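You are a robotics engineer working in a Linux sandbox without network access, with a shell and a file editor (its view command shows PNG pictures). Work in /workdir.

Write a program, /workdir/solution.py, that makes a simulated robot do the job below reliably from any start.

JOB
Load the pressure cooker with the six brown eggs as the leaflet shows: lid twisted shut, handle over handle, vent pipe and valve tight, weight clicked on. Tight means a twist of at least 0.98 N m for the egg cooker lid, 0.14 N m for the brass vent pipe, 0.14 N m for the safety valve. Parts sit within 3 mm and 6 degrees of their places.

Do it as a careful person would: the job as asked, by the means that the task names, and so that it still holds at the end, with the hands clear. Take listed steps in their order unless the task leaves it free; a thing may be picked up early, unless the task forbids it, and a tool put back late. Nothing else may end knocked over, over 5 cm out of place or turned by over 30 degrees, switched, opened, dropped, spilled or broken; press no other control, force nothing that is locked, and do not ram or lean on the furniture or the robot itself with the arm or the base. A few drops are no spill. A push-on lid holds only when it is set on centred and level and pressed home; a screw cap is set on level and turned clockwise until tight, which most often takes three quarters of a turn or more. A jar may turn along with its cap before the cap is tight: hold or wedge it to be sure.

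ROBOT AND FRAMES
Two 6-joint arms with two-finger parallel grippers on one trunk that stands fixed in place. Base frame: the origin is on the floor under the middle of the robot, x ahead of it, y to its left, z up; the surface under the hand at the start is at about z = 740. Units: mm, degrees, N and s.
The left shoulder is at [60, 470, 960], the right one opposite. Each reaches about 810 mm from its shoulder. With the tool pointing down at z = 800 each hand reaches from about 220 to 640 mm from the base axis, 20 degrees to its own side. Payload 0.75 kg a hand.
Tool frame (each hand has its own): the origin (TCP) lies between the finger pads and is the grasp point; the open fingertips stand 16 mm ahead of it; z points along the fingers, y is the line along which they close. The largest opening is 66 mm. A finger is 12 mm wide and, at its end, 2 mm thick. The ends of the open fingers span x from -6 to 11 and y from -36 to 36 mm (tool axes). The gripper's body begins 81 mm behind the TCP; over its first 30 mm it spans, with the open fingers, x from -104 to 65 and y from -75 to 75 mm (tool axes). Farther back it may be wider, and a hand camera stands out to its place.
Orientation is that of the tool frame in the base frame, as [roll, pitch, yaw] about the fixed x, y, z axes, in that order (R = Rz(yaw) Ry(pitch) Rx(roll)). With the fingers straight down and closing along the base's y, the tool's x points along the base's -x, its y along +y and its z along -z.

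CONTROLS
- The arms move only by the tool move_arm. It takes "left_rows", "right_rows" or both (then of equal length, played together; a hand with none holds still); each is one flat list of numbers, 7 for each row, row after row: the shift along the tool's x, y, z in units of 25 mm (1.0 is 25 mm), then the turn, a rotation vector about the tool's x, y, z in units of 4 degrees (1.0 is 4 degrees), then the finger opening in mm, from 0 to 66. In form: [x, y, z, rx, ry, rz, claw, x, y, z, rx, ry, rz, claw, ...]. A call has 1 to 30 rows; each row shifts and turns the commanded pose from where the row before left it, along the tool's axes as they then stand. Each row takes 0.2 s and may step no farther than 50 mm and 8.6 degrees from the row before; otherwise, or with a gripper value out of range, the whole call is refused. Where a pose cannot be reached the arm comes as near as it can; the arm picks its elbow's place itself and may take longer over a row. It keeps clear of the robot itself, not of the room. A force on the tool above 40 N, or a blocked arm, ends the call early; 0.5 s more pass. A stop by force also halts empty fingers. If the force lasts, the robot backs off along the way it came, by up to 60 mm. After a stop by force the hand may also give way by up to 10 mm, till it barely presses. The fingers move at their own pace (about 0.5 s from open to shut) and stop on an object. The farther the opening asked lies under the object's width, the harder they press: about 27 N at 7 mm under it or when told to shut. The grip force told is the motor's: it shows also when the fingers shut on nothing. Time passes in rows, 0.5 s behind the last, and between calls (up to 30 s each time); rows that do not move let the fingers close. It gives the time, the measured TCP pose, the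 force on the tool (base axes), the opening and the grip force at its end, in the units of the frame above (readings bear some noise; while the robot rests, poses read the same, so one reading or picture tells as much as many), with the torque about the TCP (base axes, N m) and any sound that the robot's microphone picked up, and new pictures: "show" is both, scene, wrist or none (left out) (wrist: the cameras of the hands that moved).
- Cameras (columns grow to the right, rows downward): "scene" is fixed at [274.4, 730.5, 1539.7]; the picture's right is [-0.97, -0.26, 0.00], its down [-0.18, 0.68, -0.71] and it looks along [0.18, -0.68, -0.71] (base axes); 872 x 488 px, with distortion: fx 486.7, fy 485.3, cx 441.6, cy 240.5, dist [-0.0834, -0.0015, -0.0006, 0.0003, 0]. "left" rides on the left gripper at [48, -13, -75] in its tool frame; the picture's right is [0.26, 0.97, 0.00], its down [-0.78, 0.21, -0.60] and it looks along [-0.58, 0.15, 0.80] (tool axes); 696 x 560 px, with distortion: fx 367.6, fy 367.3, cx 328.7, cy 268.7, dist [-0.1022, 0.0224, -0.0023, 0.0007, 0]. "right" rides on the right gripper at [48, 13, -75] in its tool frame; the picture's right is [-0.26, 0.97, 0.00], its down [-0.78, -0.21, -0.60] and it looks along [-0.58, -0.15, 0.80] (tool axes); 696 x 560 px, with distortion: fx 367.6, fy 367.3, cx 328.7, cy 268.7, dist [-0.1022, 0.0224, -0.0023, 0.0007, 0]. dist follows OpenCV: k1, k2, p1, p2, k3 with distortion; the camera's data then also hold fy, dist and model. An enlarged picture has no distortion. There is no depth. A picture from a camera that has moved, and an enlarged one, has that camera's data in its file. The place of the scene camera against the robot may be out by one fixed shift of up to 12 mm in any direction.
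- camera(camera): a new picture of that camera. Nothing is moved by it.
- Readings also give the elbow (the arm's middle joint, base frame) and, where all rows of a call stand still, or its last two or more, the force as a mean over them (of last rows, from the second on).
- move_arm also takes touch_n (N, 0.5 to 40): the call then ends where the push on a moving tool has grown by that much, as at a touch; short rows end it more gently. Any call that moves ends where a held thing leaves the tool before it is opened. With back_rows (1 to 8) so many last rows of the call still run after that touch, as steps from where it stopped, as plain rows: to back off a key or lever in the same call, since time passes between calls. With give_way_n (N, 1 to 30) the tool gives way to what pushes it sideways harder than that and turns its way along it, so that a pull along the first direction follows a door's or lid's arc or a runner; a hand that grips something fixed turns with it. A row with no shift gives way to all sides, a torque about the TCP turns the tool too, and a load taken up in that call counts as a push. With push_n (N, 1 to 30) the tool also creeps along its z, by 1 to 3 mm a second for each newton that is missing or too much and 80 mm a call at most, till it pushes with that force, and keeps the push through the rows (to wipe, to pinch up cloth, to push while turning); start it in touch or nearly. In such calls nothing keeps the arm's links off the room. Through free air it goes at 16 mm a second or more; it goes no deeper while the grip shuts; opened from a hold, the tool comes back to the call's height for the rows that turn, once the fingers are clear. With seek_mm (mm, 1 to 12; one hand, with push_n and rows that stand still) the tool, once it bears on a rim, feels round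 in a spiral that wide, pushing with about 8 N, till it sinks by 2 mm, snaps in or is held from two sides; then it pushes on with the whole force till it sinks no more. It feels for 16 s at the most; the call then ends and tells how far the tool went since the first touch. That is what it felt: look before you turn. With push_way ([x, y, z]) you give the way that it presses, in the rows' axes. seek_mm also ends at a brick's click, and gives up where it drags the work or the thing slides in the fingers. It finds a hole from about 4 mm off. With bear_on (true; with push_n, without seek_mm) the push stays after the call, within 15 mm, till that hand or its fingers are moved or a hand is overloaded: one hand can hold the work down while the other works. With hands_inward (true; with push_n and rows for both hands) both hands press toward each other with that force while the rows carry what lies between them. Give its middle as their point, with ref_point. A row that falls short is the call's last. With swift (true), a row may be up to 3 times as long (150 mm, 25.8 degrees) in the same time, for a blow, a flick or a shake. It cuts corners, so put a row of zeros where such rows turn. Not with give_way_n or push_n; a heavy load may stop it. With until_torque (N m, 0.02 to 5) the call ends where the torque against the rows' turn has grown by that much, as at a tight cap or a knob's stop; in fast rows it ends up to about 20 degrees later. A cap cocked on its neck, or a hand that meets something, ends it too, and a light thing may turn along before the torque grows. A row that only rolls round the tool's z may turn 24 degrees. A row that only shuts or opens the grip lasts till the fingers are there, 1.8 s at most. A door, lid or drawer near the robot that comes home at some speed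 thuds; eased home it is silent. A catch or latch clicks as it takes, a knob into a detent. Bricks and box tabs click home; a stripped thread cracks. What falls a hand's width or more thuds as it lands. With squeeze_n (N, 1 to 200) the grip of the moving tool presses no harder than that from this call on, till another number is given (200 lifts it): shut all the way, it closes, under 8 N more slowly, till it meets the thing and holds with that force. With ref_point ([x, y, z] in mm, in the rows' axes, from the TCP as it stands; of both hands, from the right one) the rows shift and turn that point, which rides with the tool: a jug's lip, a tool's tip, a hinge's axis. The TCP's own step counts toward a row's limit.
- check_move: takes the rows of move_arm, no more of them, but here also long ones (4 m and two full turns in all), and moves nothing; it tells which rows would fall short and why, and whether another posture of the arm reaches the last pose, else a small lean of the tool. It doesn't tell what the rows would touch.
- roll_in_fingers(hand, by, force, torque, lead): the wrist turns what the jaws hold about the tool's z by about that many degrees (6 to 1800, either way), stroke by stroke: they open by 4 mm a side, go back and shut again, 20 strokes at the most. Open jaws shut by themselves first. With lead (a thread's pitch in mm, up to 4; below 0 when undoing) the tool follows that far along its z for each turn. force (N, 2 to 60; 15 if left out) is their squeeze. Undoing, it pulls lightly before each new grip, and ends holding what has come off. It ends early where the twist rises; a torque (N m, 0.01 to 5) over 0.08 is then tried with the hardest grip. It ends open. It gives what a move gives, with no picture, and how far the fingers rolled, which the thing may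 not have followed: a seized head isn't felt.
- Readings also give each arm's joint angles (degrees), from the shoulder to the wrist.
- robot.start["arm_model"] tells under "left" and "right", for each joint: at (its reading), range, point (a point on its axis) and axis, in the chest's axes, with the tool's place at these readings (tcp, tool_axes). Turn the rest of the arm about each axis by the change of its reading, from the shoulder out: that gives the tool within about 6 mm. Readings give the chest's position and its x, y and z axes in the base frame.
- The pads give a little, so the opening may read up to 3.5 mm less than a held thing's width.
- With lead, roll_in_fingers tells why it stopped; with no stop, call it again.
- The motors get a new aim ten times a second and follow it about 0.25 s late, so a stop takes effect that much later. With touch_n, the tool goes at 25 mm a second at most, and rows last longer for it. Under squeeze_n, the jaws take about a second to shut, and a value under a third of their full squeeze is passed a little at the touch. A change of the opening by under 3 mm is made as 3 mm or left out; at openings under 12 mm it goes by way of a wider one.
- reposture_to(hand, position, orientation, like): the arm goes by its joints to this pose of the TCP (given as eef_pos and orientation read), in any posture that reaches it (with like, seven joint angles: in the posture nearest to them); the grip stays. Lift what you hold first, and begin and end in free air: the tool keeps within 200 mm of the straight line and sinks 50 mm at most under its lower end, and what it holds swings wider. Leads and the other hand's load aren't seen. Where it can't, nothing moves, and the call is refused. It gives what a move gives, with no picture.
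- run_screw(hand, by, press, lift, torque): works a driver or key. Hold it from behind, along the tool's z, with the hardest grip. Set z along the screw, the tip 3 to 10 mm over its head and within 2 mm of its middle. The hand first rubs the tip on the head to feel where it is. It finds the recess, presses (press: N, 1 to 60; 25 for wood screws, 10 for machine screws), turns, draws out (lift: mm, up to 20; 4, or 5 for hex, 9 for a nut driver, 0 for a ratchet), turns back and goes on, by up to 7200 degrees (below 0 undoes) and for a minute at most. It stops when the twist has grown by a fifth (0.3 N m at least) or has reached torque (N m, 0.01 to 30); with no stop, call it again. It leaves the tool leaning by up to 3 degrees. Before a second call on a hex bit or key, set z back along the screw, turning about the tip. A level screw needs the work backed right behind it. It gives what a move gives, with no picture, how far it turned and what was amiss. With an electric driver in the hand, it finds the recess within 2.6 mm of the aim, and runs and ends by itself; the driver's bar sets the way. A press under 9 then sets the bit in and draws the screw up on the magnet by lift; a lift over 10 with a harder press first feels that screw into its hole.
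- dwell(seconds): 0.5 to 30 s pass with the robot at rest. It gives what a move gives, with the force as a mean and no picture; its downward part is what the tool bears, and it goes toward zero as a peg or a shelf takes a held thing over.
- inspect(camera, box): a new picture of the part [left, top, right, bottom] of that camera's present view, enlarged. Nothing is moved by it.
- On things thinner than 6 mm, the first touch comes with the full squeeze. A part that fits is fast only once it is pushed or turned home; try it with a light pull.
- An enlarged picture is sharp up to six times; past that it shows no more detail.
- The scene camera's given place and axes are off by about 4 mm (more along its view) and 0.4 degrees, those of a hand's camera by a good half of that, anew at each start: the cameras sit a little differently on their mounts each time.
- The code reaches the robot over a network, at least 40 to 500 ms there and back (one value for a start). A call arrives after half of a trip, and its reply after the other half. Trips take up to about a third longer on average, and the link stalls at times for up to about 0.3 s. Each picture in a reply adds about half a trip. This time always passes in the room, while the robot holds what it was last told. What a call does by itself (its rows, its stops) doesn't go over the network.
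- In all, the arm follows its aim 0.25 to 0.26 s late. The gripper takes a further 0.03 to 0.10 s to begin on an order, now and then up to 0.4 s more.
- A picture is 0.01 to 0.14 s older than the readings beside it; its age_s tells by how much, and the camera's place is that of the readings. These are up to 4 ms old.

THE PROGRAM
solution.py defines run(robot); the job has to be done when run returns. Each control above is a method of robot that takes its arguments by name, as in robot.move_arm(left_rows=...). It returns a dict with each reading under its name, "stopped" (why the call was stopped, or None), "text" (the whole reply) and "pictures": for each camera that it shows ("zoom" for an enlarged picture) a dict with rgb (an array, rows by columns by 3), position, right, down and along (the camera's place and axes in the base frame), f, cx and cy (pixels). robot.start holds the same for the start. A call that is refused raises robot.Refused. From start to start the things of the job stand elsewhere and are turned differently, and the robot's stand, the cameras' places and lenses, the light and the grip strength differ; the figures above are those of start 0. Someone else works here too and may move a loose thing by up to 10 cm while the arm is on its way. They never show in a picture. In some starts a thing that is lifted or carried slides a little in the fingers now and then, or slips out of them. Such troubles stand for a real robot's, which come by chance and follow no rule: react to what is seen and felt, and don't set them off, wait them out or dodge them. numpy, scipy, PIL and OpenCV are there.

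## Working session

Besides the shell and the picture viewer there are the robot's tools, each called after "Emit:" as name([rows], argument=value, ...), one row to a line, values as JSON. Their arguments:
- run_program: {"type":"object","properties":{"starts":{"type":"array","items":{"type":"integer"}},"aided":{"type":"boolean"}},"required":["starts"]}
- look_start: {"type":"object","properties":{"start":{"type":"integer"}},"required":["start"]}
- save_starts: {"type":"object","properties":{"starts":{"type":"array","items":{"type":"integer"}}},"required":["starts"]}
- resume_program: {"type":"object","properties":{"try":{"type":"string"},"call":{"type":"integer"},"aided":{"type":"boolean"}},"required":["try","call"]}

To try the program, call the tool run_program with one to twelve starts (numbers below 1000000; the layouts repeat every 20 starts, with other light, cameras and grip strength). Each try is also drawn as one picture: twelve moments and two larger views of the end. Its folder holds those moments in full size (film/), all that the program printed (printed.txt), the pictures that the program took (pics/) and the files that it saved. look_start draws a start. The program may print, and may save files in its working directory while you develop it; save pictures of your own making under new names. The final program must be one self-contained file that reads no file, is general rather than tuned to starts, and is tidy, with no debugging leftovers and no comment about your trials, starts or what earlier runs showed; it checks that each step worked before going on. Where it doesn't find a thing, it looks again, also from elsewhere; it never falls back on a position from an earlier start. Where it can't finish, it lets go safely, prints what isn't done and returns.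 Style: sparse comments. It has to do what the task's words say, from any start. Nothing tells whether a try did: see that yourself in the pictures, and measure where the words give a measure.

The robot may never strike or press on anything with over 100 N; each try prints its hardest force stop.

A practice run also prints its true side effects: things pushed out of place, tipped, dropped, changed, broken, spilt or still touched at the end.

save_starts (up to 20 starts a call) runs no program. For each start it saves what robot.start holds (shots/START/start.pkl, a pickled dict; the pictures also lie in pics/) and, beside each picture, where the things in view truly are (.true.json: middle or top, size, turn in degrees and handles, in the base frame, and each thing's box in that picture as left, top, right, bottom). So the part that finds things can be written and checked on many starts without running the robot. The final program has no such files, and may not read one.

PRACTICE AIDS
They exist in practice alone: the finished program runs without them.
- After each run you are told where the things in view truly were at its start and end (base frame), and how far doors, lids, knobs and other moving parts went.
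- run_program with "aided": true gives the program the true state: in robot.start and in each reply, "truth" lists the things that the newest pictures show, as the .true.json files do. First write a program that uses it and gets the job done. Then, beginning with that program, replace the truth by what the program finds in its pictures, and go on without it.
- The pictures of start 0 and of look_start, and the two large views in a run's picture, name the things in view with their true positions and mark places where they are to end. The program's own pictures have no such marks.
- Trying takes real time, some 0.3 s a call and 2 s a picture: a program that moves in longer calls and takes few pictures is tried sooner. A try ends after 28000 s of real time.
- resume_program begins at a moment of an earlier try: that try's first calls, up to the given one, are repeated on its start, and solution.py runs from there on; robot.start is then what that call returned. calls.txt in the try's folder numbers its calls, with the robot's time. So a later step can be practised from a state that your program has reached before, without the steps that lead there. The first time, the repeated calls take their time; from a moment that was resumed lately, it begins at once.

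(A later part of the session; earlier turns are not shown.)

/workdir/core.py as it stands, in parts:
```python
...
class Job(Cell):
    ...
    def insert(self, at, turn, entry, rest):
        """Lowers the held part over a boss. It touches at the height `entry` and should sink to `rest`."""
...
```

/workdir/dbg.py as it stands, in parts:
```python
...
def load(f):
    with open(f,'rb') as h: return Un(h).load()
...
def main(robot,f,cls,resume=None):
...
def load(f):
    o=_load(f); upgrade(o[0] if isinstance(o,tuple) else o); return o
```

```bash
cd /workdir; cat > res.sh <<'E'
#!/bin/bash
# res.sh RUN CK [job expr] : makes solution.py resume from a checkpoint
cat > solution.py <<F
import sys; sys.path.insert(0,'/workdir')
from dbg import *
def run(robot): main(robot,${3:-Job.work},Job,'/workdir/runs/$1/ck_$2.pkl')
F
python3 -c "
from dbg import *
print('call',load('/workdir/runs/$1/ck_$2.pkl')[1])"
E
chmod +x res.sh; ./res.sh 034_start29 10; sed -i "s/for l in r.get('text','').split('\\\\n') if l and not l.startswith(('left_','right_','chest','clock'))/for l in r.get('text','').split('\\\\n') if l and not l.startswith(('left_','right_','chest','clock','stops so far'))/" dbg.py; grep -c "stops so far" dbg.py
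```

```text
call 548
1
```

Emit:
resume_program(try="034_start29", call=548, aided=true)

```text
start 29: the program ran to its end; ended at 1147 s after 365 calls; force stops 0; side effects: none; picture: runs/035_start29/film.png
truly, at the start (base frame, mm): egg rack middle [570.0, -275.0, 797.0], turned -90.0 degrees; brown egg middle [433.0, -270.0, 785.0], turned -90.0 degrees; brown egg middle [433.0, -335.0, 785.0], turned -90.0 degrees; brown egg middle [433.0, -400.0, 785.0], turned -90.0 degrees; brown egg middle [371.0, -270.0, 785.0], turned -90.0 degrees; brown egg middle [371.0, -335.0, 785.0], turned -90.0 degrees; brown egg middle [371.0, -400.0, 785.0], turned -90.0 degrees; egg cooker lid middle [502.0, 236.0, 779.0], turned -55.0 degrees; brass vent pipe middle [380.0, 370.0, 777.0], turned -90.0 degrees; safety valve middle [380.0, 305.0, 768.0], turned -90.0 degrees; whistle weight middle [380.0, 240.0, 770.0], turned -90.0 degrees; egg cooker pot middle [508.0, -51.0, 802.0], turned -50.0 degrees; cooker parts board middle [500.0, -20.0, 754.0], turned -90.0 degrees
truly, at the end (base frame, mm): egg cooker lid middle [421.0, 27.0, 869.0], turned -12.0 degrees; brass vent pipe middle [434.0, 84.0, 893.0], turned -165.0 degrees; safety valve middle [446.0, 141.0, 884.0], turned -12.0 degrees; whistle weight middle [434.0, 84.0, 910.0], turned -70.0 degrees
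[567] Again: the vent pipe slipped out
[576] lay down 117.14573091550913 25.000000000000004 2.1457309155091266 [595.4 273.8 763.2] -60
[614] stand up 90.08751312704644 50.0 40.08751312704645
step 11 done at t=936/936 attempt 1
step 13 done at t=1139/1139 attempt 0
calls 913 looks 147 cpu 21 wall 669
```

```bash
cd /workdir; awk '/slipped out/,/checkpoint 11/' runs/035_start29/log.txt | grep -v "^   \[.*\] [lr] n[0-9]" | cut -c1-230 | head -90
```

```text
Again: the vent pipe slipped out
   [569] r fingers 66 {} gap 66.1 force 0.1 at [ 253.6 -396.6 1060.7]
   [570] l fingers 36 {} gap 36.0 force 0.2 at [378.3 376.5 938.2]
  look 104 [574] left at [ 329.   387.1 1006.1]
   [575] inspect {'camera': 'left', 'box': [129, 0, 466, 271]} | None | 1.92 times; it has an f, cx and cy of its own
     weight 0.79/0/46 [375.8 241.3 752. ]; safety valve 0.80/0/70 [375.7 306.7 763.9] 0.3; stand 0.83/0/90 [375.5 371.6 764. ]
  look 105 [575] zoom {'camera': 'left', 'box': [129, 0, 466, 271]}
     S:vent pipe 0.77/0/76 [350.7 368.1 767.4] t62.9 axis [-0.85, -0.27, -0.46] merits [0.71, 0.65, 0.53, 0.52, 0.47]
   NOTE found: vent pipe est [350.7 368.1 767.4] yaw 24.3 tilt 62.9 [-48.6 -15.3] | true [344. 363. 747.] yaw 0 tilt 117 z [739.0, 785.0] 
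lay down 117.14573091550913 25.000000000000004 2.1457309155091266 [595.4 273.8 763.2] -60
  look 106 [579] left at [341.2 362.9 864.5]
     safety valve 0.83/2/60 [375.5 306.6 763.9] 0.3; stand 0.86/0/84 [375.3 371.6 764. ]; vent pipe 0.69/0/65 [350.3 368.1 767.9] t63.1
  look 107 [581] left at [338.4 363.1 825.7]
     safety valve 0.85/2/73 [375.4 306.6 763.9] 0.3; stand 0.86/0/74 [375.1 371.5 764. ]; vent pipe 0.72/1/79 [350.2 368.  767.9] t62.8
   [588] l fingers 0 {'squeeze_n': 200} gap 22.0 force 31.8 at [341.3 364.2 778.2]
   [589] l fingers 0 {} gap 22.0 force 32.1 at [341.2 364.2 778.2]
   NOTE gripped: vent pipe est [350.2 368.  767.9] yaw 20.9 tilt 62.8 [-48.5 -15.6] | true [344. 362. 747.] yaw 0 tilt 117 z [739.0, 785.0] 
  look 108 [592] left at [342.8 364.  831.6]
     vent pipe 0.79/1/71 [-4.1  0.  14.2] t87.8; safety valve 0.87/1/71 [375.3 306.5 763.8] 0.3; stand 0.81/0/58 [375.  371.5 764. ]
   NOTE lifted: vent pipe est [352.1 367.  820.7] yaw 20.7 tilt 62.2 [-48.5 -14.7] | true [347. 362. 800.] yaw 0 tilt 118 z [792.0, 837.0] 
   [608] l fingers 38.0 {} gap 38.1 force 0.1 at [596.9 269.8 776. ]
  look 109 [612] left at [ 549.9  288.8 1002.5]
   [613] inspect {'camera': 'left', 'box': [152, 12, 471, 269]} | None | 2.04 times; it has an f, cx and cy of its own
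     lid 0.78/1/35 [433.7  78.5 842.2] 259.0
  look 110 [613] zoom {'camera': 'left', 'box': [152, 12, 471, 269]}
     S:vent pipe 0.86/0/78 [599.  265.9 763.5] t89.9 axis [-0.13, 0.99, -0.0] merits [0.86, 0.65, 0.64, 0.45, 0.43]
   NOTE found: vent pipe est [599.  265.9 763.5] yaw 5.0 tilt 89.9 [-7.7 56.8] | true [601. 275. 757.] yaw 0 tilt 90 z [749.0, 778.0] 
stand up 90.08751312704644 50.0 40.08751312704645
  look 111 [617] left at [587.2 343.3 823.9]
     vent pipe 0.81/1/69 [598.6 265.9 763.1] t90.0
  look 112 [619] left at [589.1 312.8 803.6]
     vent pipe 0.75/3/70 [598.2 265.9 763.5] t90.0
   [624] l fingers 0 {'squeeze_n': 200} gap 22.0 force 32.1 at [596.6 281.2 774. ]
   [625] l fingers 0 {} gap 22.0 force 32.2 at [596.7 281.1 774. ]
   NOTE gripped: vent pipe est [598.2 265.9 763.5] yaw 6.4 tilt 90.0 [-7.6 56.8] | true [601. 275. 757.] yaw 0 tilt 90 z [749.0, 778.0] 
  look 113 [628] left at [596.3 280.7 820.3]
     vent pipe 0.73/0/71 [-1.4  0.1 18.6] t39.7
   NOTE lifted: vent pipe est [598.5 265.7 809.4] yaw 22.0 tilt 89.7 [-7.8 56.8] | true [601. 275. 803.] yaw 0 tilt 90 z [795.0, 824.0] 
  look 114 [633] left at [367.3 360.3 836.5]
     vent pipe 0.75/0/71 [-1.3  0.1 18.5] t39.7; stand 0.76/0/27 [374.9 371.5 764. ]
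  look 115 [635] left at [367.1 363.6 808. ]
     vent pipe 0.76/1/69 [-1.2  0.1 18.2] t39.8; stand 0.73/0/27 [374.9 371.5 764. ]
   NOTE over home: vent pipe est [374.7 371.2 793.2] yaw 44.3 tilt 0.4 [0.  0.4] | true [380. 370. 793.] yaw 0 tilt 1 z [785.0, 827.0] 
   NOTE home [ 0.8 -0.3  5.7]: vent pipe est [375.7 371.2 769.7] yaw 44.9 tilt 0.3 [-0.3  0.1] | true [381. 370. 770.] yaw 0 tilt 0 z [762.0, 804.0] 
  look 116 [643] left at [368.2 363.5 784.4]
     vent pipe 0.78/0/72 [-1.1  0.2 18.1] t39.8; stand 0.56/0/28 [374.8 371.5 764. ]
  look 117 [645] left at [368.3 362.3 808.1]
     vent pipe 0.79/0/72 [-1.1  0.2 17.9] t39.8; stand 0.71/0/25 [374.8 371.5 764. ]
   NOTE over home: vent pipe est [375.6 369.9 793.6] yaw 44.8 tilt 0.3 [-0.   0.3] | true [381. 369. 793.] yaw 0 tilt 1 z [785.0, 828.0] 
   NOTE home [0.5 0.3 0.3]: vent pipe est [375.3 371.9 764.4] yaw 45.2 tilt 0.4 [-0.3  0.1] | true [380. 371. 764.] yaw 0 tilt 0 z [756.0, 798.0] 
   [657] l fingers 38.0 {} gap 38.1 force 0.1 at [367.8 364.1 778.9]
  look 118 [661] left at [ 327.6  389.9 1007.5]
   [662] inspect {'camera': 'left', 'box': [146, 14, 471, 275]} | None | 2.01 times; it has an f, cx and cy of its own
     weight 0.80/0/40 [375.5 241.4 752. ]; safety valve 0.78/0/70 [375.1 306.6 763.8] 0.4; stand 0.77/0/90 [377.4 371.  764. ]
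  look 119 [662] zoom {'camera': 'left', 'box': [146, 14, 471, 275]}
     S:vent pipe 0.84/0/73 [374.2 372.6 766.9] t0.7 axis [-0.01, 0.01, 1.0] merits [0.85, 0.75, 0.74, 0.67, 0.66]
   NOTE found: vent pipe est [374.2 372.6 766.9] yaw 2.2 tilt 0.7 [-0.6  0.4] | true [380. 371. 764.] yaw 0 tilt 0 z [756.0, 798.0] 
  look 120 [667] left at [372.  369.6 873.6]
     safety valve 0.88/0/54 [375.1 306.6 763.8] 0.4; NO stand 0.28/0/47 [377.6 371.  764. ]; vent pipe 0.70/1/73 [374.9 372.3 764.5] t0.8
  look 121 [669] left at [373.4 372.  828.7]
     safety valve 0.80/0/50 [375.1 306.6 763.8] 0.4; stand 0.73/15/54 [375.4 371.4 764.1]; vent pipe 0.78/2/54 [375.1 372.3 763.6]
   [676] l fingers 0 {'squeeze_n': 200} gap 22.8 force 32.1 at [375.1 372.1 782.7]
   [677] l fingers 0 {} gap 22.8 force 32.2 at [375.1 372.1 782.7]
   NOTE gripped: vent pipe est [375.1 372.3 763.6] yaw 1.6 tilt 0.5 [-0.4  0.3] | true [380. 370. 764.] yaw 0 tilt 0 z [756.0, 798.0] 
  look 122 [680] left at [376.2 371.4 821.1]
     vent pipe 0.76/0/72 [-0.1  0.1 19.2]; safety valve 0.74/0/44 [375.1 306.6 763.8] 0.3; stand 0.74/0/76 [375.  371.5 763.6]
   NOTE lifted: vent pipe est [376.2 371.6 802.2] yaw 1.5 tilt 0.1 [-0.1 -0.1] | true [382. 370. 803.] yaw 0 tilt 0 z [795.0, 837.0] 
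  look 123 [684] left at [437.1  79.9 956.5]
     vent pipe 0.72/0/73 [-0.2  0.1 19.3]; lid 0.76/2/122 [433.6  78.5 842.1] 259.0; safety valve 0.72/0/70 [375.1 306.7 763.8] 0.4
  look 124 [686] left at [435.1  79.2 929.3]
     vent pipe 0.75/0/73 [-0.2  0.1 19.3]; lid 0.74/2/124 [433.6  78.6 842.1] 259.0; safety valve 0.74/0/71 [375.1 306.6 763.8] 0.4
   NOTE over: vent pipe est [434.7  79.5 910. ] yaw 75.3 tilt 0.6 [-0.  -0.6] | true [439.  77. 910.] yaw 0 tilt 1 z [902.0, 944.0] 
   NOTE over: lid est [433.6  78.5 842.1] yaw 259.0 tilt 0.1 [0.  0.1] | true [438.2  76.4 842. ] yaw 259 tilt 0 z [842.0, 896.0] 
   NOTE in [-0.5  0.2  3.8]: vent pipe est [433.1  78.8 883.6] yaw 74.8 tilt 0.2 [ 0.2 -0. ] | true [437.  77. 884.] yaw 0 tilt 0 z [876.0, 918.0] 
   [699] roll 300 (12,) {'until_torque': 0.2} ok True turned 298.9 q5 -144.0 lag5 -0.38 M [-0.06, -0.03, 0.09] F [-0.2  0.2  8.7] gap 22.8 grip 32.0 at [433.7  78.2 901.6] t 818.8
  look 125 [700] left at [433.7  78.2 901.6]
     vent pipe 0.72/0/75 [-0.2  0.1 19.4]; lid 0.60/1/141 [433.5  78.2 842.1] 259.1
   NOTE started [0.1 0.2 2.6]: vent pipe est [433.6  78.4 882.4] yaw 135.6 tilt 0.2 [0.  0.2] | true [438.  76. 883.] yaw 0 tilt 0 z [875.0, 917.0] 
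   [703] l fingers 36 {} gap 35.7 force 0.1 at [434.1  78.4 902.4]
   [704] roll -300 () {} ok True turned -299.6 q5 155.3 lag5 0.85 M [0.0, 0.12, -0.09] F [ 2.5 -3.3  0.7] gap 35.7 grip 0.1 at [434.9  77.7 905.8] t 825.1
  look 126 [705] left at [434.9  77.7 905.8]
     lid 0.66/0/144 [433.4  78.5 842.1] 258.9; safety valve 0.59/1/73 [375.1 306.6 763.7] 0.4; vent pipe 0.76/1/88 [433.2  78.5 882.5]
   [712] l fingers 0 {'squeeze_n': 200} gap 22.4 force 32.1 at [432.6  80.2 899.9]
   [713] l fingers 0 {} gap 22.4 force 32.3 at [432.6  80.2 899.9]
   [716] roll 300 (3.5,) {'until_torque': 0.2} ok True turned 299.9 q5 -144.5 lag5 0.01 M [-0.11, -0.11, 0.16] F [-4.   5.   0.2] gap 22.4 grip 31.7 at [431.1  79.3 898.2] t 854.7
   NOTE turn False: vent pipe est [433.2  78.5 882.5] yaw 255.0 tilt 0.0 [ 0. -0.] | true [437.  77. 882.] yaw 0 tilt 0 z [874.0, 916.0] 
   [719] l fingers 36 {} gap 35.3 force 0.0 at [430.9  79.1 898.3]
   [720] roll -300 () {} ok True turned -299.0 q5 154.5 lag5 1.25 M [-0.11, -0.04, -0.12] F [-5.1  4.7 -2.7] gap 35.3 grip 0.0 at [430.7  79.6 898.7] t 860.1
  look 127 [721] left at [430.7  79.6 898.7]
     lid 0.63/1/123 [432.6  78.9 842.1] 258.9; safety valve 0.62/1/60 [375.2 306.6 763.7] 0.4; vent pipe 0.73/0/95 [432.2  79.  881.6]
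```

View /workdir/runs/035_start29/film.png

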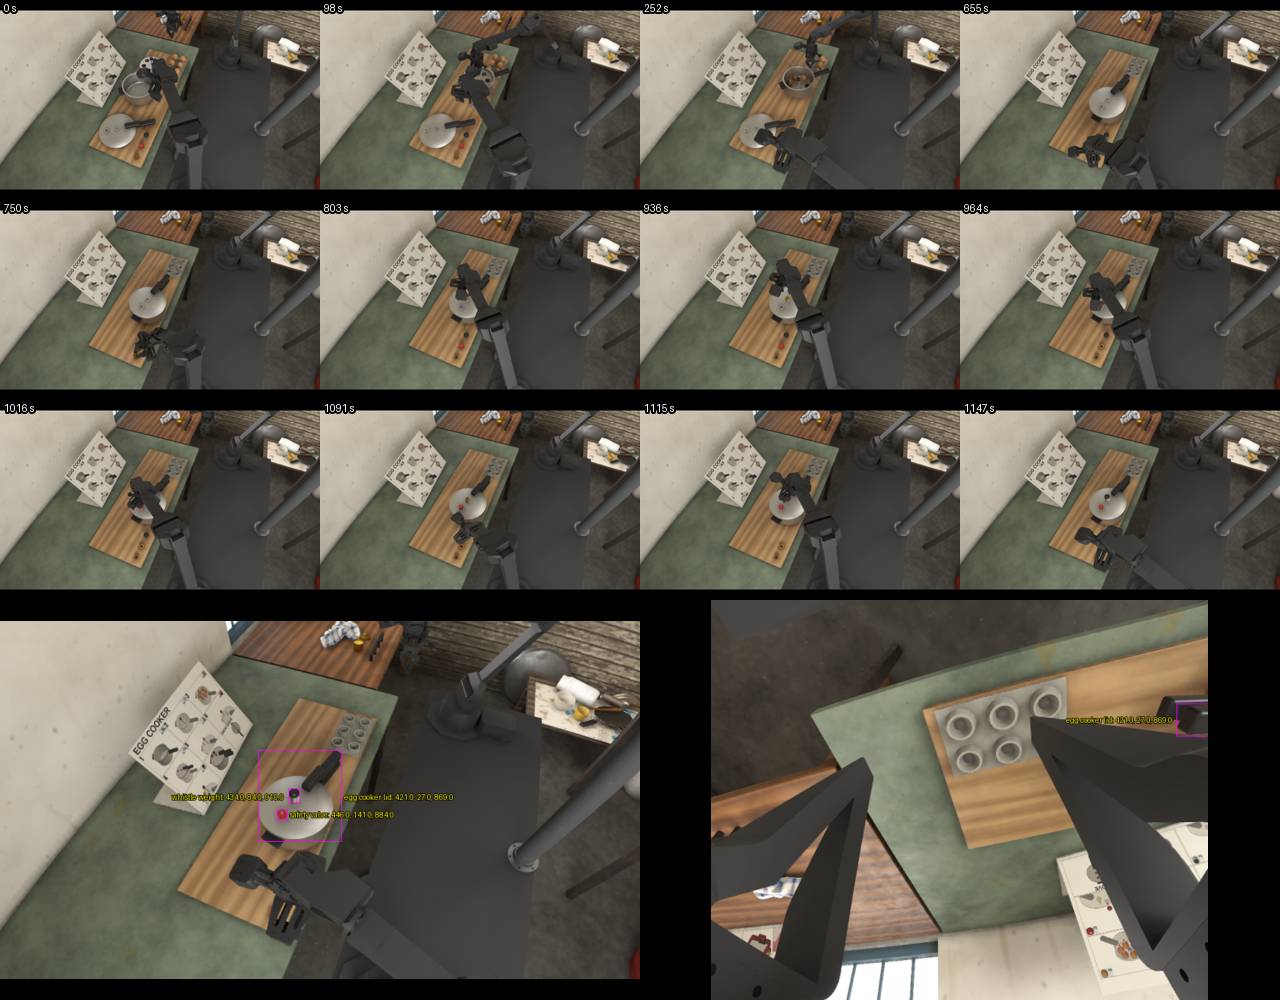

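```bash
cd /workdir; ls; wc -l src/*.py
```

```text
__pycache__
ba.pkl
ba.py
ba2.pkl
ba2.py
build.py
core.py
crop.py
crop2.py
dbg.py
dev.py
droptest.py
final.py
fing.pkl
fing.py
fm.py
geo.py
jl.py
jt.py
mont.py
old_sol031.py
pics
res.sh
runs
shapefit.py
shots
solution.py
src
src_ctx5
src_ctx7a
st.pkl
start0
t1.py
t10.py
t11.py
t12.py
t13.py
t14.py
t15.py
t16.py
t2.py
t3.py
t4.py
t5.py
t6.py
t7.py
t8.py
t9.py
whole.py
  125 src/a_base.py
  153 src/b_shapes.py
   86 src/c_picture.py
  319 src/d_world.py
  323 src/e_arm.py
  339 src/f_cell.py
  421 src/g_job.py
    4 src/z_run.py
 1770 total
```

```bash
cd /workdir; cat src/a_base.py src/b_shapes.py src/c_picture.py
```

```text
"""Load the pressure cooker: rack, six eggs, lid, vent pipe, safety valve, weight.

The hand cameras fit edge models of the parts. One Kalman filter holds the parts'
poses together with the arms' joint offsets and camera mounts. Units: mm, degrees.
"""
from collections import namedtuple
from contextlib import suppress
from functools import partial
from itertools import product

import cv2
import numpy as np
from scipy.spatial import ConvexHull
from scipy.spatial.transform import Rotation

UP = np.array([0.0, 0.0, 1.0])
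BOARD = 752.0
STEEP = 36.0
RED, YELLOW, BLACK = (1, -1, 0), (0, 1, -1), (-1, 0, 0.5)


class Trouble(Exception):
    """A step could not be finished."""


class Mishap(Trouble):
    """Something went wrong that another attempt may put right."""


# ---------------------------------------------------------------- geometry

def rot(vector):
    return cv2.Rodrigues(np.radians(np.asarray(vector, float)))[0]


def frame(place=(0, 0, 0), axes=np.eye(3)):
    pose = np.eye(4)
    pose[:3, :3], pose[:3, 3] = axes, place
    return pose


def flat(place, yaw=0.0):
    return frame(place, rot(yaw * UP))


def down(place, yaw, lean=0.0):
    """Tool pointing down with its -x along yaw; lean swings the tip towards yaw."""
    return frame(place, rot(yaw * UP) @ rot([0, 180 - lean, 0]))


def moved(pose, shift):
    return frame(pose[:3, 3] + shift, pose[:3, :3])


def nudged(pose, twist):
    return frame(pose[:3, 3] + twist[:3], rot(twist[3:]) @ pose[:3, :3])


def turned(pose, centre, vector):
    return frame(centre, rot(vector)) @ moved(pose, -np.asarray(centre))


def between(start, end):
    turn = Rotation.from_matrix(end[:3, :3] @ start[:3, :3].T).as_rotvec(degrees=True)
    return np.r_[end[:3, 3] - start[:3, 3], turn]


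def apply(pose, points):
    return np.asarray(points, float) @ pose[:3, :3].T + pose[:3, 3]


def lever(offset):
    """Refers a twist to a point that lies `offset` farther on."""
    matrix = np.eye(6)
    matrix[:3, 3:] = np.radians(np.cross(np.eye(3), offset)).T
    return matrix


def both(axes):
    return np.kron(np.eye(2), axes)


def heading(angle):
    return np.array([np.cos(np.radians(angle)), np.sin(np.radians(angle)), 0.0])


def bearing(vector):
    return np.degrees(np.arctan2(vector[1], vector[0]))


def wrap(angle, period=360):
    return (angle + period / 2) % period - period / 2


def tilt(pose):
    return np.degrees(np.arccos(min(1.0, abs(pose[2, 2]))))


def slant(pose):
    """Like tilt, but 180 for what is upside down."""
    return tilt(pose) if pose[2, 2] > 0 else 180 - tilt(pose)


def standoff(pose, back):
    """Where the tool stops on its way to `pose`: over it, or behind it if it leans far."""
    return moved(pose, back * (-pose[:3, 2] if tilt(pose) > STEEP else UP))


def grid(half, step):
    line = np.arange(-(half // step), half // step + 1) * step
    return np.stack([*np.meshgrid(line, line), np.zeros((len(line),) * 2)], -1).reshape(-1, 3)


def span(vector):
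    return float(np.hypot(vector[0], vector[1]))


def within_table(place):
    return 260 < place[0] < 740 and abs(place[1]) < 560


inverse = np.linalg.inv
norm = np.linalg.norm


# ---------------------------------------------------------------- shapes

class Solid:
    """Convex piece of a part; `centred` pieces look the same at every yaw."""

    def __init__(self, points, centred=False, drawn=True):
        self.points, self.centred, self.drawn = points, centred, drawn
        hull = ConvexHull(points)
        self.faces = hull.equations
        self.planes = self.faces[np.unique(self.faces.round(3), axis=0, return_index=True)[1]]
        face, corner = np.nonzero(hull.neighbors > np.arange(len(self.faces))[:, None])
        self.sides = face, hull.neighbors[face, corner]
        self.ends = [points[hull.simplices[face, (corner + k) % 3]] for k in (1, 2)]
        self.sharp = (self.faces[face, :3] * self.faces[self.sides[1], :3]).sum(1) < 0.55
        self.middle = (points.min(0) + points.max(0)) / 2
        self.radius = norm(points - self.middle, axis=1).max()

    def edges(self, eye):
        front = self.faces[:, :3] @ eye + self.faces[:, 3] > 0
        one, other = front[self.sides[0]], front[self.sides[1]]
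        shown = ((one != other) | (self.sharp & one)) & self.drawn
        return self.ends[0][shown], self.ends[1][shown]

    def hides(self, eye, points):
        rays = points - eye
        near = norm(np.cross(rays, self.middle - eye), axis=1) < self.radius * norm(rays, axis=1)
        rate = rays[near] @ self.planes[:, :3].T + 1e-12
        cross = -(self.planes[:, :3] @ eye + self.planes[:, 3] + 0.25) / rate
        near[near] = (np.where(rate < 0, cross, 0).max(1, initial=0)
                      < np.where(rate > 0, cross, 1).min(1, initial=1))
        return near

    def distance(self, points):
        apart = norm(points - self.middle, axis=1) - self.radius
        near = apart < 30
        apart[near] = (points[near] @ self.planes[:, :3].T + self.planes[:, 3]).max(1, initial=-np.inf)
        return apart


class Vessel(Solid):
    """A piece of the pot, whose inside shows through the mouth."""

    def hides(self, eye, points):
        mouth = points + (eye - points) * ((POT_TOP + 0.1 - points[:, 2]) / (eye[2] - points[:, 2]))[:, None]
        inside = np.maximum(norm(mouth[:, :2], axis=1), norm(points[:, :2], axis=1)) < POT_MOUTH + 0.1
        return super().hides(eye, points) & ~(inside & (eye[2] > POT_TOP))

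    def distance(self, points):
        return np.maximum(super().distance(points), POT_MOUTH - norm(points[:, :2], axis=1))


class Wire:
    """An edge that hides nothing, such as the lip of a hole."""

    def __init__(self, points, centred=False, closed=True):
        self.centred = centred
        self.ends = (points, np.roll(points, -1, 0)) if closed else (points[:-1], points[1:])

    def edges(self, eye):
        return self.ends


def lathe(profile, sides=40, at=(0, 0, 0)):
    ring = np.array([heading(a) for a in np.arange(sides) * 360 / sides])
    return np.vstack([r * ring + z * UP + at for r, z in profile])


def bar(x0, x1, half_width, z0, z1, fillet=3.5):
    middle = np.array([x0 + x1, 0, z0 + z1]) / 2
    half = np.array([(x1 - x0) / 2, half_width, (z1 - z0) / 2]) - fillet
    octant = np.array([heading(a) * np.cos(b) + UP * np.sin(b)
                       for a in (0, 30, 60, 90) for b in np.radians([0, 30, 60])] + [UP])
    return np.vstack([middle + np.array([x, y, z]) * (half + fillet * octant)
                      for x in (1, -1) for y in (1, -1) for z in (1, -1)])


POT_TOP, POT_MOUTH = 100.0, 93.0
FLOOR, PLATE, HOLE_RING, KNOB_TOP = 4.0, 18.0, 58.0, 90.0
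LID_SEAT, BOSS_TOP, STUD, PIPE_TOP, STAND_TOP = 90.0, 37.7, 8.0, 34.0, 12.0
CENTRE_BOSS, VALVE_BOSS = np.array([[0, 0, BOSS_TOP], [-58.5, 0, BOSS_TOP]])
EGG_RISE = np.linspace(-1.45, 1.45, 21)

# Origins lie on each part's axis: at the foot, but at the egg's middle and under
# the collars of pipe and valve. Handles point along x.
POT = [Vessel(lathe([(101.7, POT_TOP), (101.7, 97)], 96), True),
       Wire(lathe([(POT_MOUTH, POT_TOP + 0.3)], 96), True),
       Vessel(lathe([(94.4, 98), (94.4, 5), (93, 1.5), (90, 0)], 96), True),
       Solid(bar(95, 224, 14, 66.8, 82.8)), Solid(bar(-127, -93, 29, 73.4, 82.8))]
RACK = [Solid(lathe([(88, PLATE), (88, PLATE - 2)], 96), True),
        Solid(lathe([(8.7, KNOB_TOP), (10.2, 89.3), (10.8, 87.7), (10.8, 73)]), True),
        Solid(lathe([(4, PLATE), (4, 73)], 12), True, drawn=False),
        *[Wire(lathe([(16.7, PLATE + 0.1)], at=HOLE_RING * heading(a))) for a in range(0, 360, 60)]]
LID = [Solid(lathe([(107.8, 0), (107.8, 11.8), (90, 20), (60, 27.4), (30, 30)], 96), True),
       Solid(lathe([(11, 28), (11, BOSS_TOP)]), True), Wire(lathe([(5.1, BOSS_TOP + 0.1)]), True),
       Solid(lathe([(12, -13.5), (12, 0)], at=VALVE_BOSS)), Wire(lathe([(5.9, 0.1)], at=VALVE_BOSS)),
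       Solid(bar(49, 137, 13.4, 29.5, 52.8)), Solid(bar(108, 225, 14.2, 14, 36))]
EGG = [Solid(lathe(zip(21.5 * np.cos(EGG_RISE) * (1 - 0.07 * np.sin(EGG_RISE)), 28 * np.sin(EGG_RISE)), 32), True)]
PIPE = [Solid(lathe([(11.65, 0), (11.65, 12)]), True), Solid(lathe([(4, -STUD), (4, 0)], 24), True),
        Solid(lathe([(4.15, 12), (4.15, 29.5), (2.9, PIPE_TOP)], 24), True)]
VALVE = [Solid(lathe([(13.6, 0), (13.6, 14)], 6)), Solid(lathe([(5, -STUD), (5, 0)], 24), True),
         Solid(lathe([(4.1, 14), (4.1, 16)], 24), True)]
WEIGHT = [Solid(lathe([(14, 0), (14, 23)]), True), Solid(lathe([(14, 23), (14, 27.8), (9, 36)]), True),
          Wire(lathe([(4.7, -0.1)]), True)]
STAND = [Solid(lathe([(13.5, -STAND_TOP), (13.5, 0)]), True), Wire(lathe([(5.5, 0.1)]), True)]
WAYS_UP = [rot(yaw * UP) @ rot([0, angle, 0]) for angle in range(0, 181, 15)
           for yaw in np.linspace(0, 360, max(1, round(26 * np.sin(np.radians(angle)))), False)]

# One finger, with y counted outwards from the opening: its outline as the hand's
# camera sees it, and the pieces that block the view.
FINGER_EDGES = np.array([[(13.3, 13.1, -8.9), (8.2, 2.5, 16.2)], [(6.9, 0.2, 17.5), (-0.8, 0, 17.1)],
                         [(-2.6, 0.25, 14.6), (-19.2, 4.75, -32.5)]])
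FINGER_BULK = [np.array([(7.9, 0, 17.6), (7.9, 1.9, 17.6), (-1.7, 0, 17.1), (-32, 8, -68), (-30, 80, -68),
                         (19, 6, -45), (14.5, 16, -15)]),
               np.array([(x, y, z) for x, z in ((14, -22), (18, -28), (19, -40), (-20, -55), (0, -22))
                         for y in (7, 42)], float)]


def on_finger(points, side, gap):
    return (points + [0, gap / 2, 0]) * [1, side, 1]


def hand_points(gap):
    """Points that outline the gripper, for keeping it clear of things."""
    finger = np.array([(x, y, 17.6 - back) for back in range(0, 96, 6)
                       for x in np.linspace(max(-1.7 - 0.35 * back, -27), min(7.9 + 0.24 * back, 24), 3)
                       for y in (0.1 * back, min(2 + 0.42 * back, 7 + 0.3 * back, 30))])
    rail = [(x, y, z) for x in (-25, 25) for y in range(-75, 76, 25) for z in (-81, -111)]
    cameras = [(x, y, z) for x in (-104, -78, -52, 45, 65) for y in (-28, 0, 28) for z in (-78, -111)]
    wrist = lathe([(45, z) for z in range(-130, -251, -30)], 8)
    return np.vstack([on_finger(finger, 1, gap), on_finger(finger, -1, gap), rail, cameras, wrist])


def outline(shape, eye, spacing):
    """The edges seen from `eye`: points, tangents, which of them are centred, and the angle between them."""
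    ends = [piece.edges(eye) for piece in shape]
    owner = np.concatenate([np.full(len(a), k) for k, (a, _) in enumerate(ends)])
    start, end = (np.vstack(e) for e in zip(*ends))
    along, rays = end - start, (start + end) / 2 - eye
    lengths = norm(np.cross(along, rays), axis=1) / (rays ** 2).sum(1) + 1e-12
    total = np.r_[0, np.cumsum(lengths)]
    spacing = min(spacing, total[-1] / 90)
    marks = np.arange(0, total[-1], spacing)
    edge = np.minimum(np.searchsorted(total, marks, 'right') - 1, len(lengths) - 1)
    points = start[edge] + along[edge] * ((marks - total[edge]) / lengths[edge])[:, None]
    shown = np.ones(len(points), bool)
    for k, piece in enumerate(shape):
        if isinstance(piece, Solid):
            shown &= ~piece.hides(eye, points) | (owner[edge] == k)
    edge = edge[shown]
    centred = np.array([piece.centred for piece in shape])[owner[edge]]
    return points[shown], along[edge] / norm(along[edge], axis=1)[:, None], centred, spacing


# ---------------------------------------------------------------- pictures

class Picture:
    """An undistorted hand-camera picture with its edges. Points are in camera axes."""

    PAD, BINS = 50, 12

    def __init__(self, data):
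        height, width = data['rgb'].shape[:2]
        lens = np.array([[data['f'], 0, data['cx']], [0, data.get('fy', data['f']), data['cy']], [0, 0, 1]])
        self.focal, self.centre = data['f'], lens[:2, 2] + self.PAD
        self.size = np.array([width, height]) + 2 * self.PAD
        ideal = np.array([[self.focal, 0, self.centre[0]], [0, self.focal, self.centre[1]], [0, 0, 1]])
        u, v = cv2.initUndistortRectifyMap(lens, np.array(data.get('dist', np.zeros(5)), float), None,
                                           ideal, tuple(self.size), cv2.CV_32FC1)
        self.rgb = cv2.remap(np.ascontiguousarray(data['rgb'], np.uint8), u, v, cv2.INTER_CUBIC,
                             borderMode=cv2.BORDER_REPLICATE)
        self.open = (u > 3) & (v > 3) & (u < width - 4) & (v < height - 4)
        self.open[[0, -1]] = self.open[:, [0, -1]] = False

        smooth = cv2.GaussianBlur(self.rgb.astype(np.float32), (0, 0), 0.8)
        self.tone = 100 * np.log(smooth + 0.3 * smooth[self.open].mean())
        soft = cv2.GaussianBlur(self.tone, (0, 0), 0.7)
        dx, dy = cv2.Sobel(soft, -1, 1, 0) / 8, cv2.Sobel(soft, -1, 0, 1) / 8
        xx, yy, xy = (dx * dx).sum(2), (dy * dy).sum(2), (dx * dy).sum(2)
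        strength = np.sqrt((xx + yy + np.hypot(xx - yy, 2 * xy)) / 2)
        angle = np.arctan2(2 * xy, xx - yy) / 2
        self.faint = max(1.3, 2.2 * np.percentile(strength[self.open], 35))
        slopes = [(40 * strength * part(angle)).astype(np.int16) for part in (np.cos, np.sin)]
        edges = cv2.Canny(*slopes, 40 * self.faint, 70 * self.faint, L2gradient=True) > 0
        self.apart = np.array([
            cv2.distanceTransform(np.uint8(~edges | (np.abs(wrap(np.degrees(angle) - k * 180 / self.BINS, 180)) > 17)),
                                  cv2.DIST_L2, 3) for k in range(self.BINS)])

    def block(self, points):
        blocked = cv2.fillConvexPoly(np.zeros(self.open.shape, np.uint8),
                                     cv2.convexHull(self.pixels(points).astype(np.int32)), 1)
        self.open &= cv2.dilate(blocked, np.ones((9, 9), np.uint8)) == 0

    def pixels(self, points):
        return np.clip(points[..., :2] / np.maximum(points[..., 2:], 1) * self.focal + self.centre, -4000, 4000)

    def cells(self, pixels):
        column, row = np.moveaxis(np.clip(np.rint(pixels).astype(int), 0, self.size - 1), -1, 0)
        return row, column

    def shows(self, points):
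        return self.open[self.cells(self.pixels(points))] & (points[..., 2] > 15)

    def normals(self, points, tangents):
        along = self.pixels(points + 0.1 * tangents) - self.pixels(points)
        return along[:, ::-1] * [1, -1] / (norm(along, axis=1)[:, None] + 1e-9)

    def closeness(self, points, normals, reach):
        """1 on an edge that runs the same way, 0 from `reach` pixels off, nan where unseen."""
        bins = np.rint(np.arctan2(normals[:, 1], normals[:, 0]) / np.pi * self.BINS).astype(int) % self.BINS
        cells = self.cells(self.pixels(points))
        return np.where(self.open[cells], np.maximum(0, 1 - self.apart[(bins, *cells)] / reach), np.nan)

    def offsets(self, points, normals, reach):
        """Distance along each normal to the likeliest edge, nan where there is none."""
        steps = np.arange(-reach - 1, reach + 1.1, 0.5)
        line = self.pixels(points)[:, None] + normals[:, None] * steps[:, None]
        aside = normals[:, None, ::-1] * [1, -1]
        profile = sum(cv2.remap(self.tone, (line + k * aside).astype(np.float32), None, cv2.INTER_LINEAR)
                      for k in (-1.5, 0, 1.5)) / 3
        slope = norm(profile[:, 2:] - profile[:, :-2], axis=2)
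        before, here, after, steps = slope[:, :-2], slope[:, 1:-1], slope[:, 2:], steps[2:-2]
        merit = ((here >= before) & (here > after) & (here > self.faint)) * np.minimum(here, 6 * self.faint)
        merit = merit * np.exp(-(steps / reach) ** 2)
        best = np.arange(len(points)), merit.argmax(1)
        bend = np.minimum(before[best] - 2 * here[best] + after[best], -1e-6)
        return np.where(merit[best] > 0, steps[best[1]] + (before[best] - after[best]) / bend / 4, np.nan)

    def patches(self, tint, angle):
        """Rays to the patches about `angle` wide that stand out in a colour, the clearest first."""
        size, mask = angle * self.focal, np.float32(self.open)
        level = self.tone @ np.float32(tint) * mask
        inner, outer = (cv2.GaussianBlur(level, (0, 0), s) / (cv2.GaussianBlur(mask, (0, 0), s) + 1e-3)
                        for s in (size / 4, size))
        contrast = (inner - outer) * mask
        row, column = np.nonzero((contrast == cv2.dilate(contrast, np.ones((int(2 * size),) * 2))) & (contrast > 5))
        self.contrast = np.sort(contrast[row, column])[::-1]  # dev
        order = np.argsort(-contrast[row, column])
        return np.c_[(np.c_[column, row] - self.centre) / self.focal, np.ones(len(row))][order]
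```

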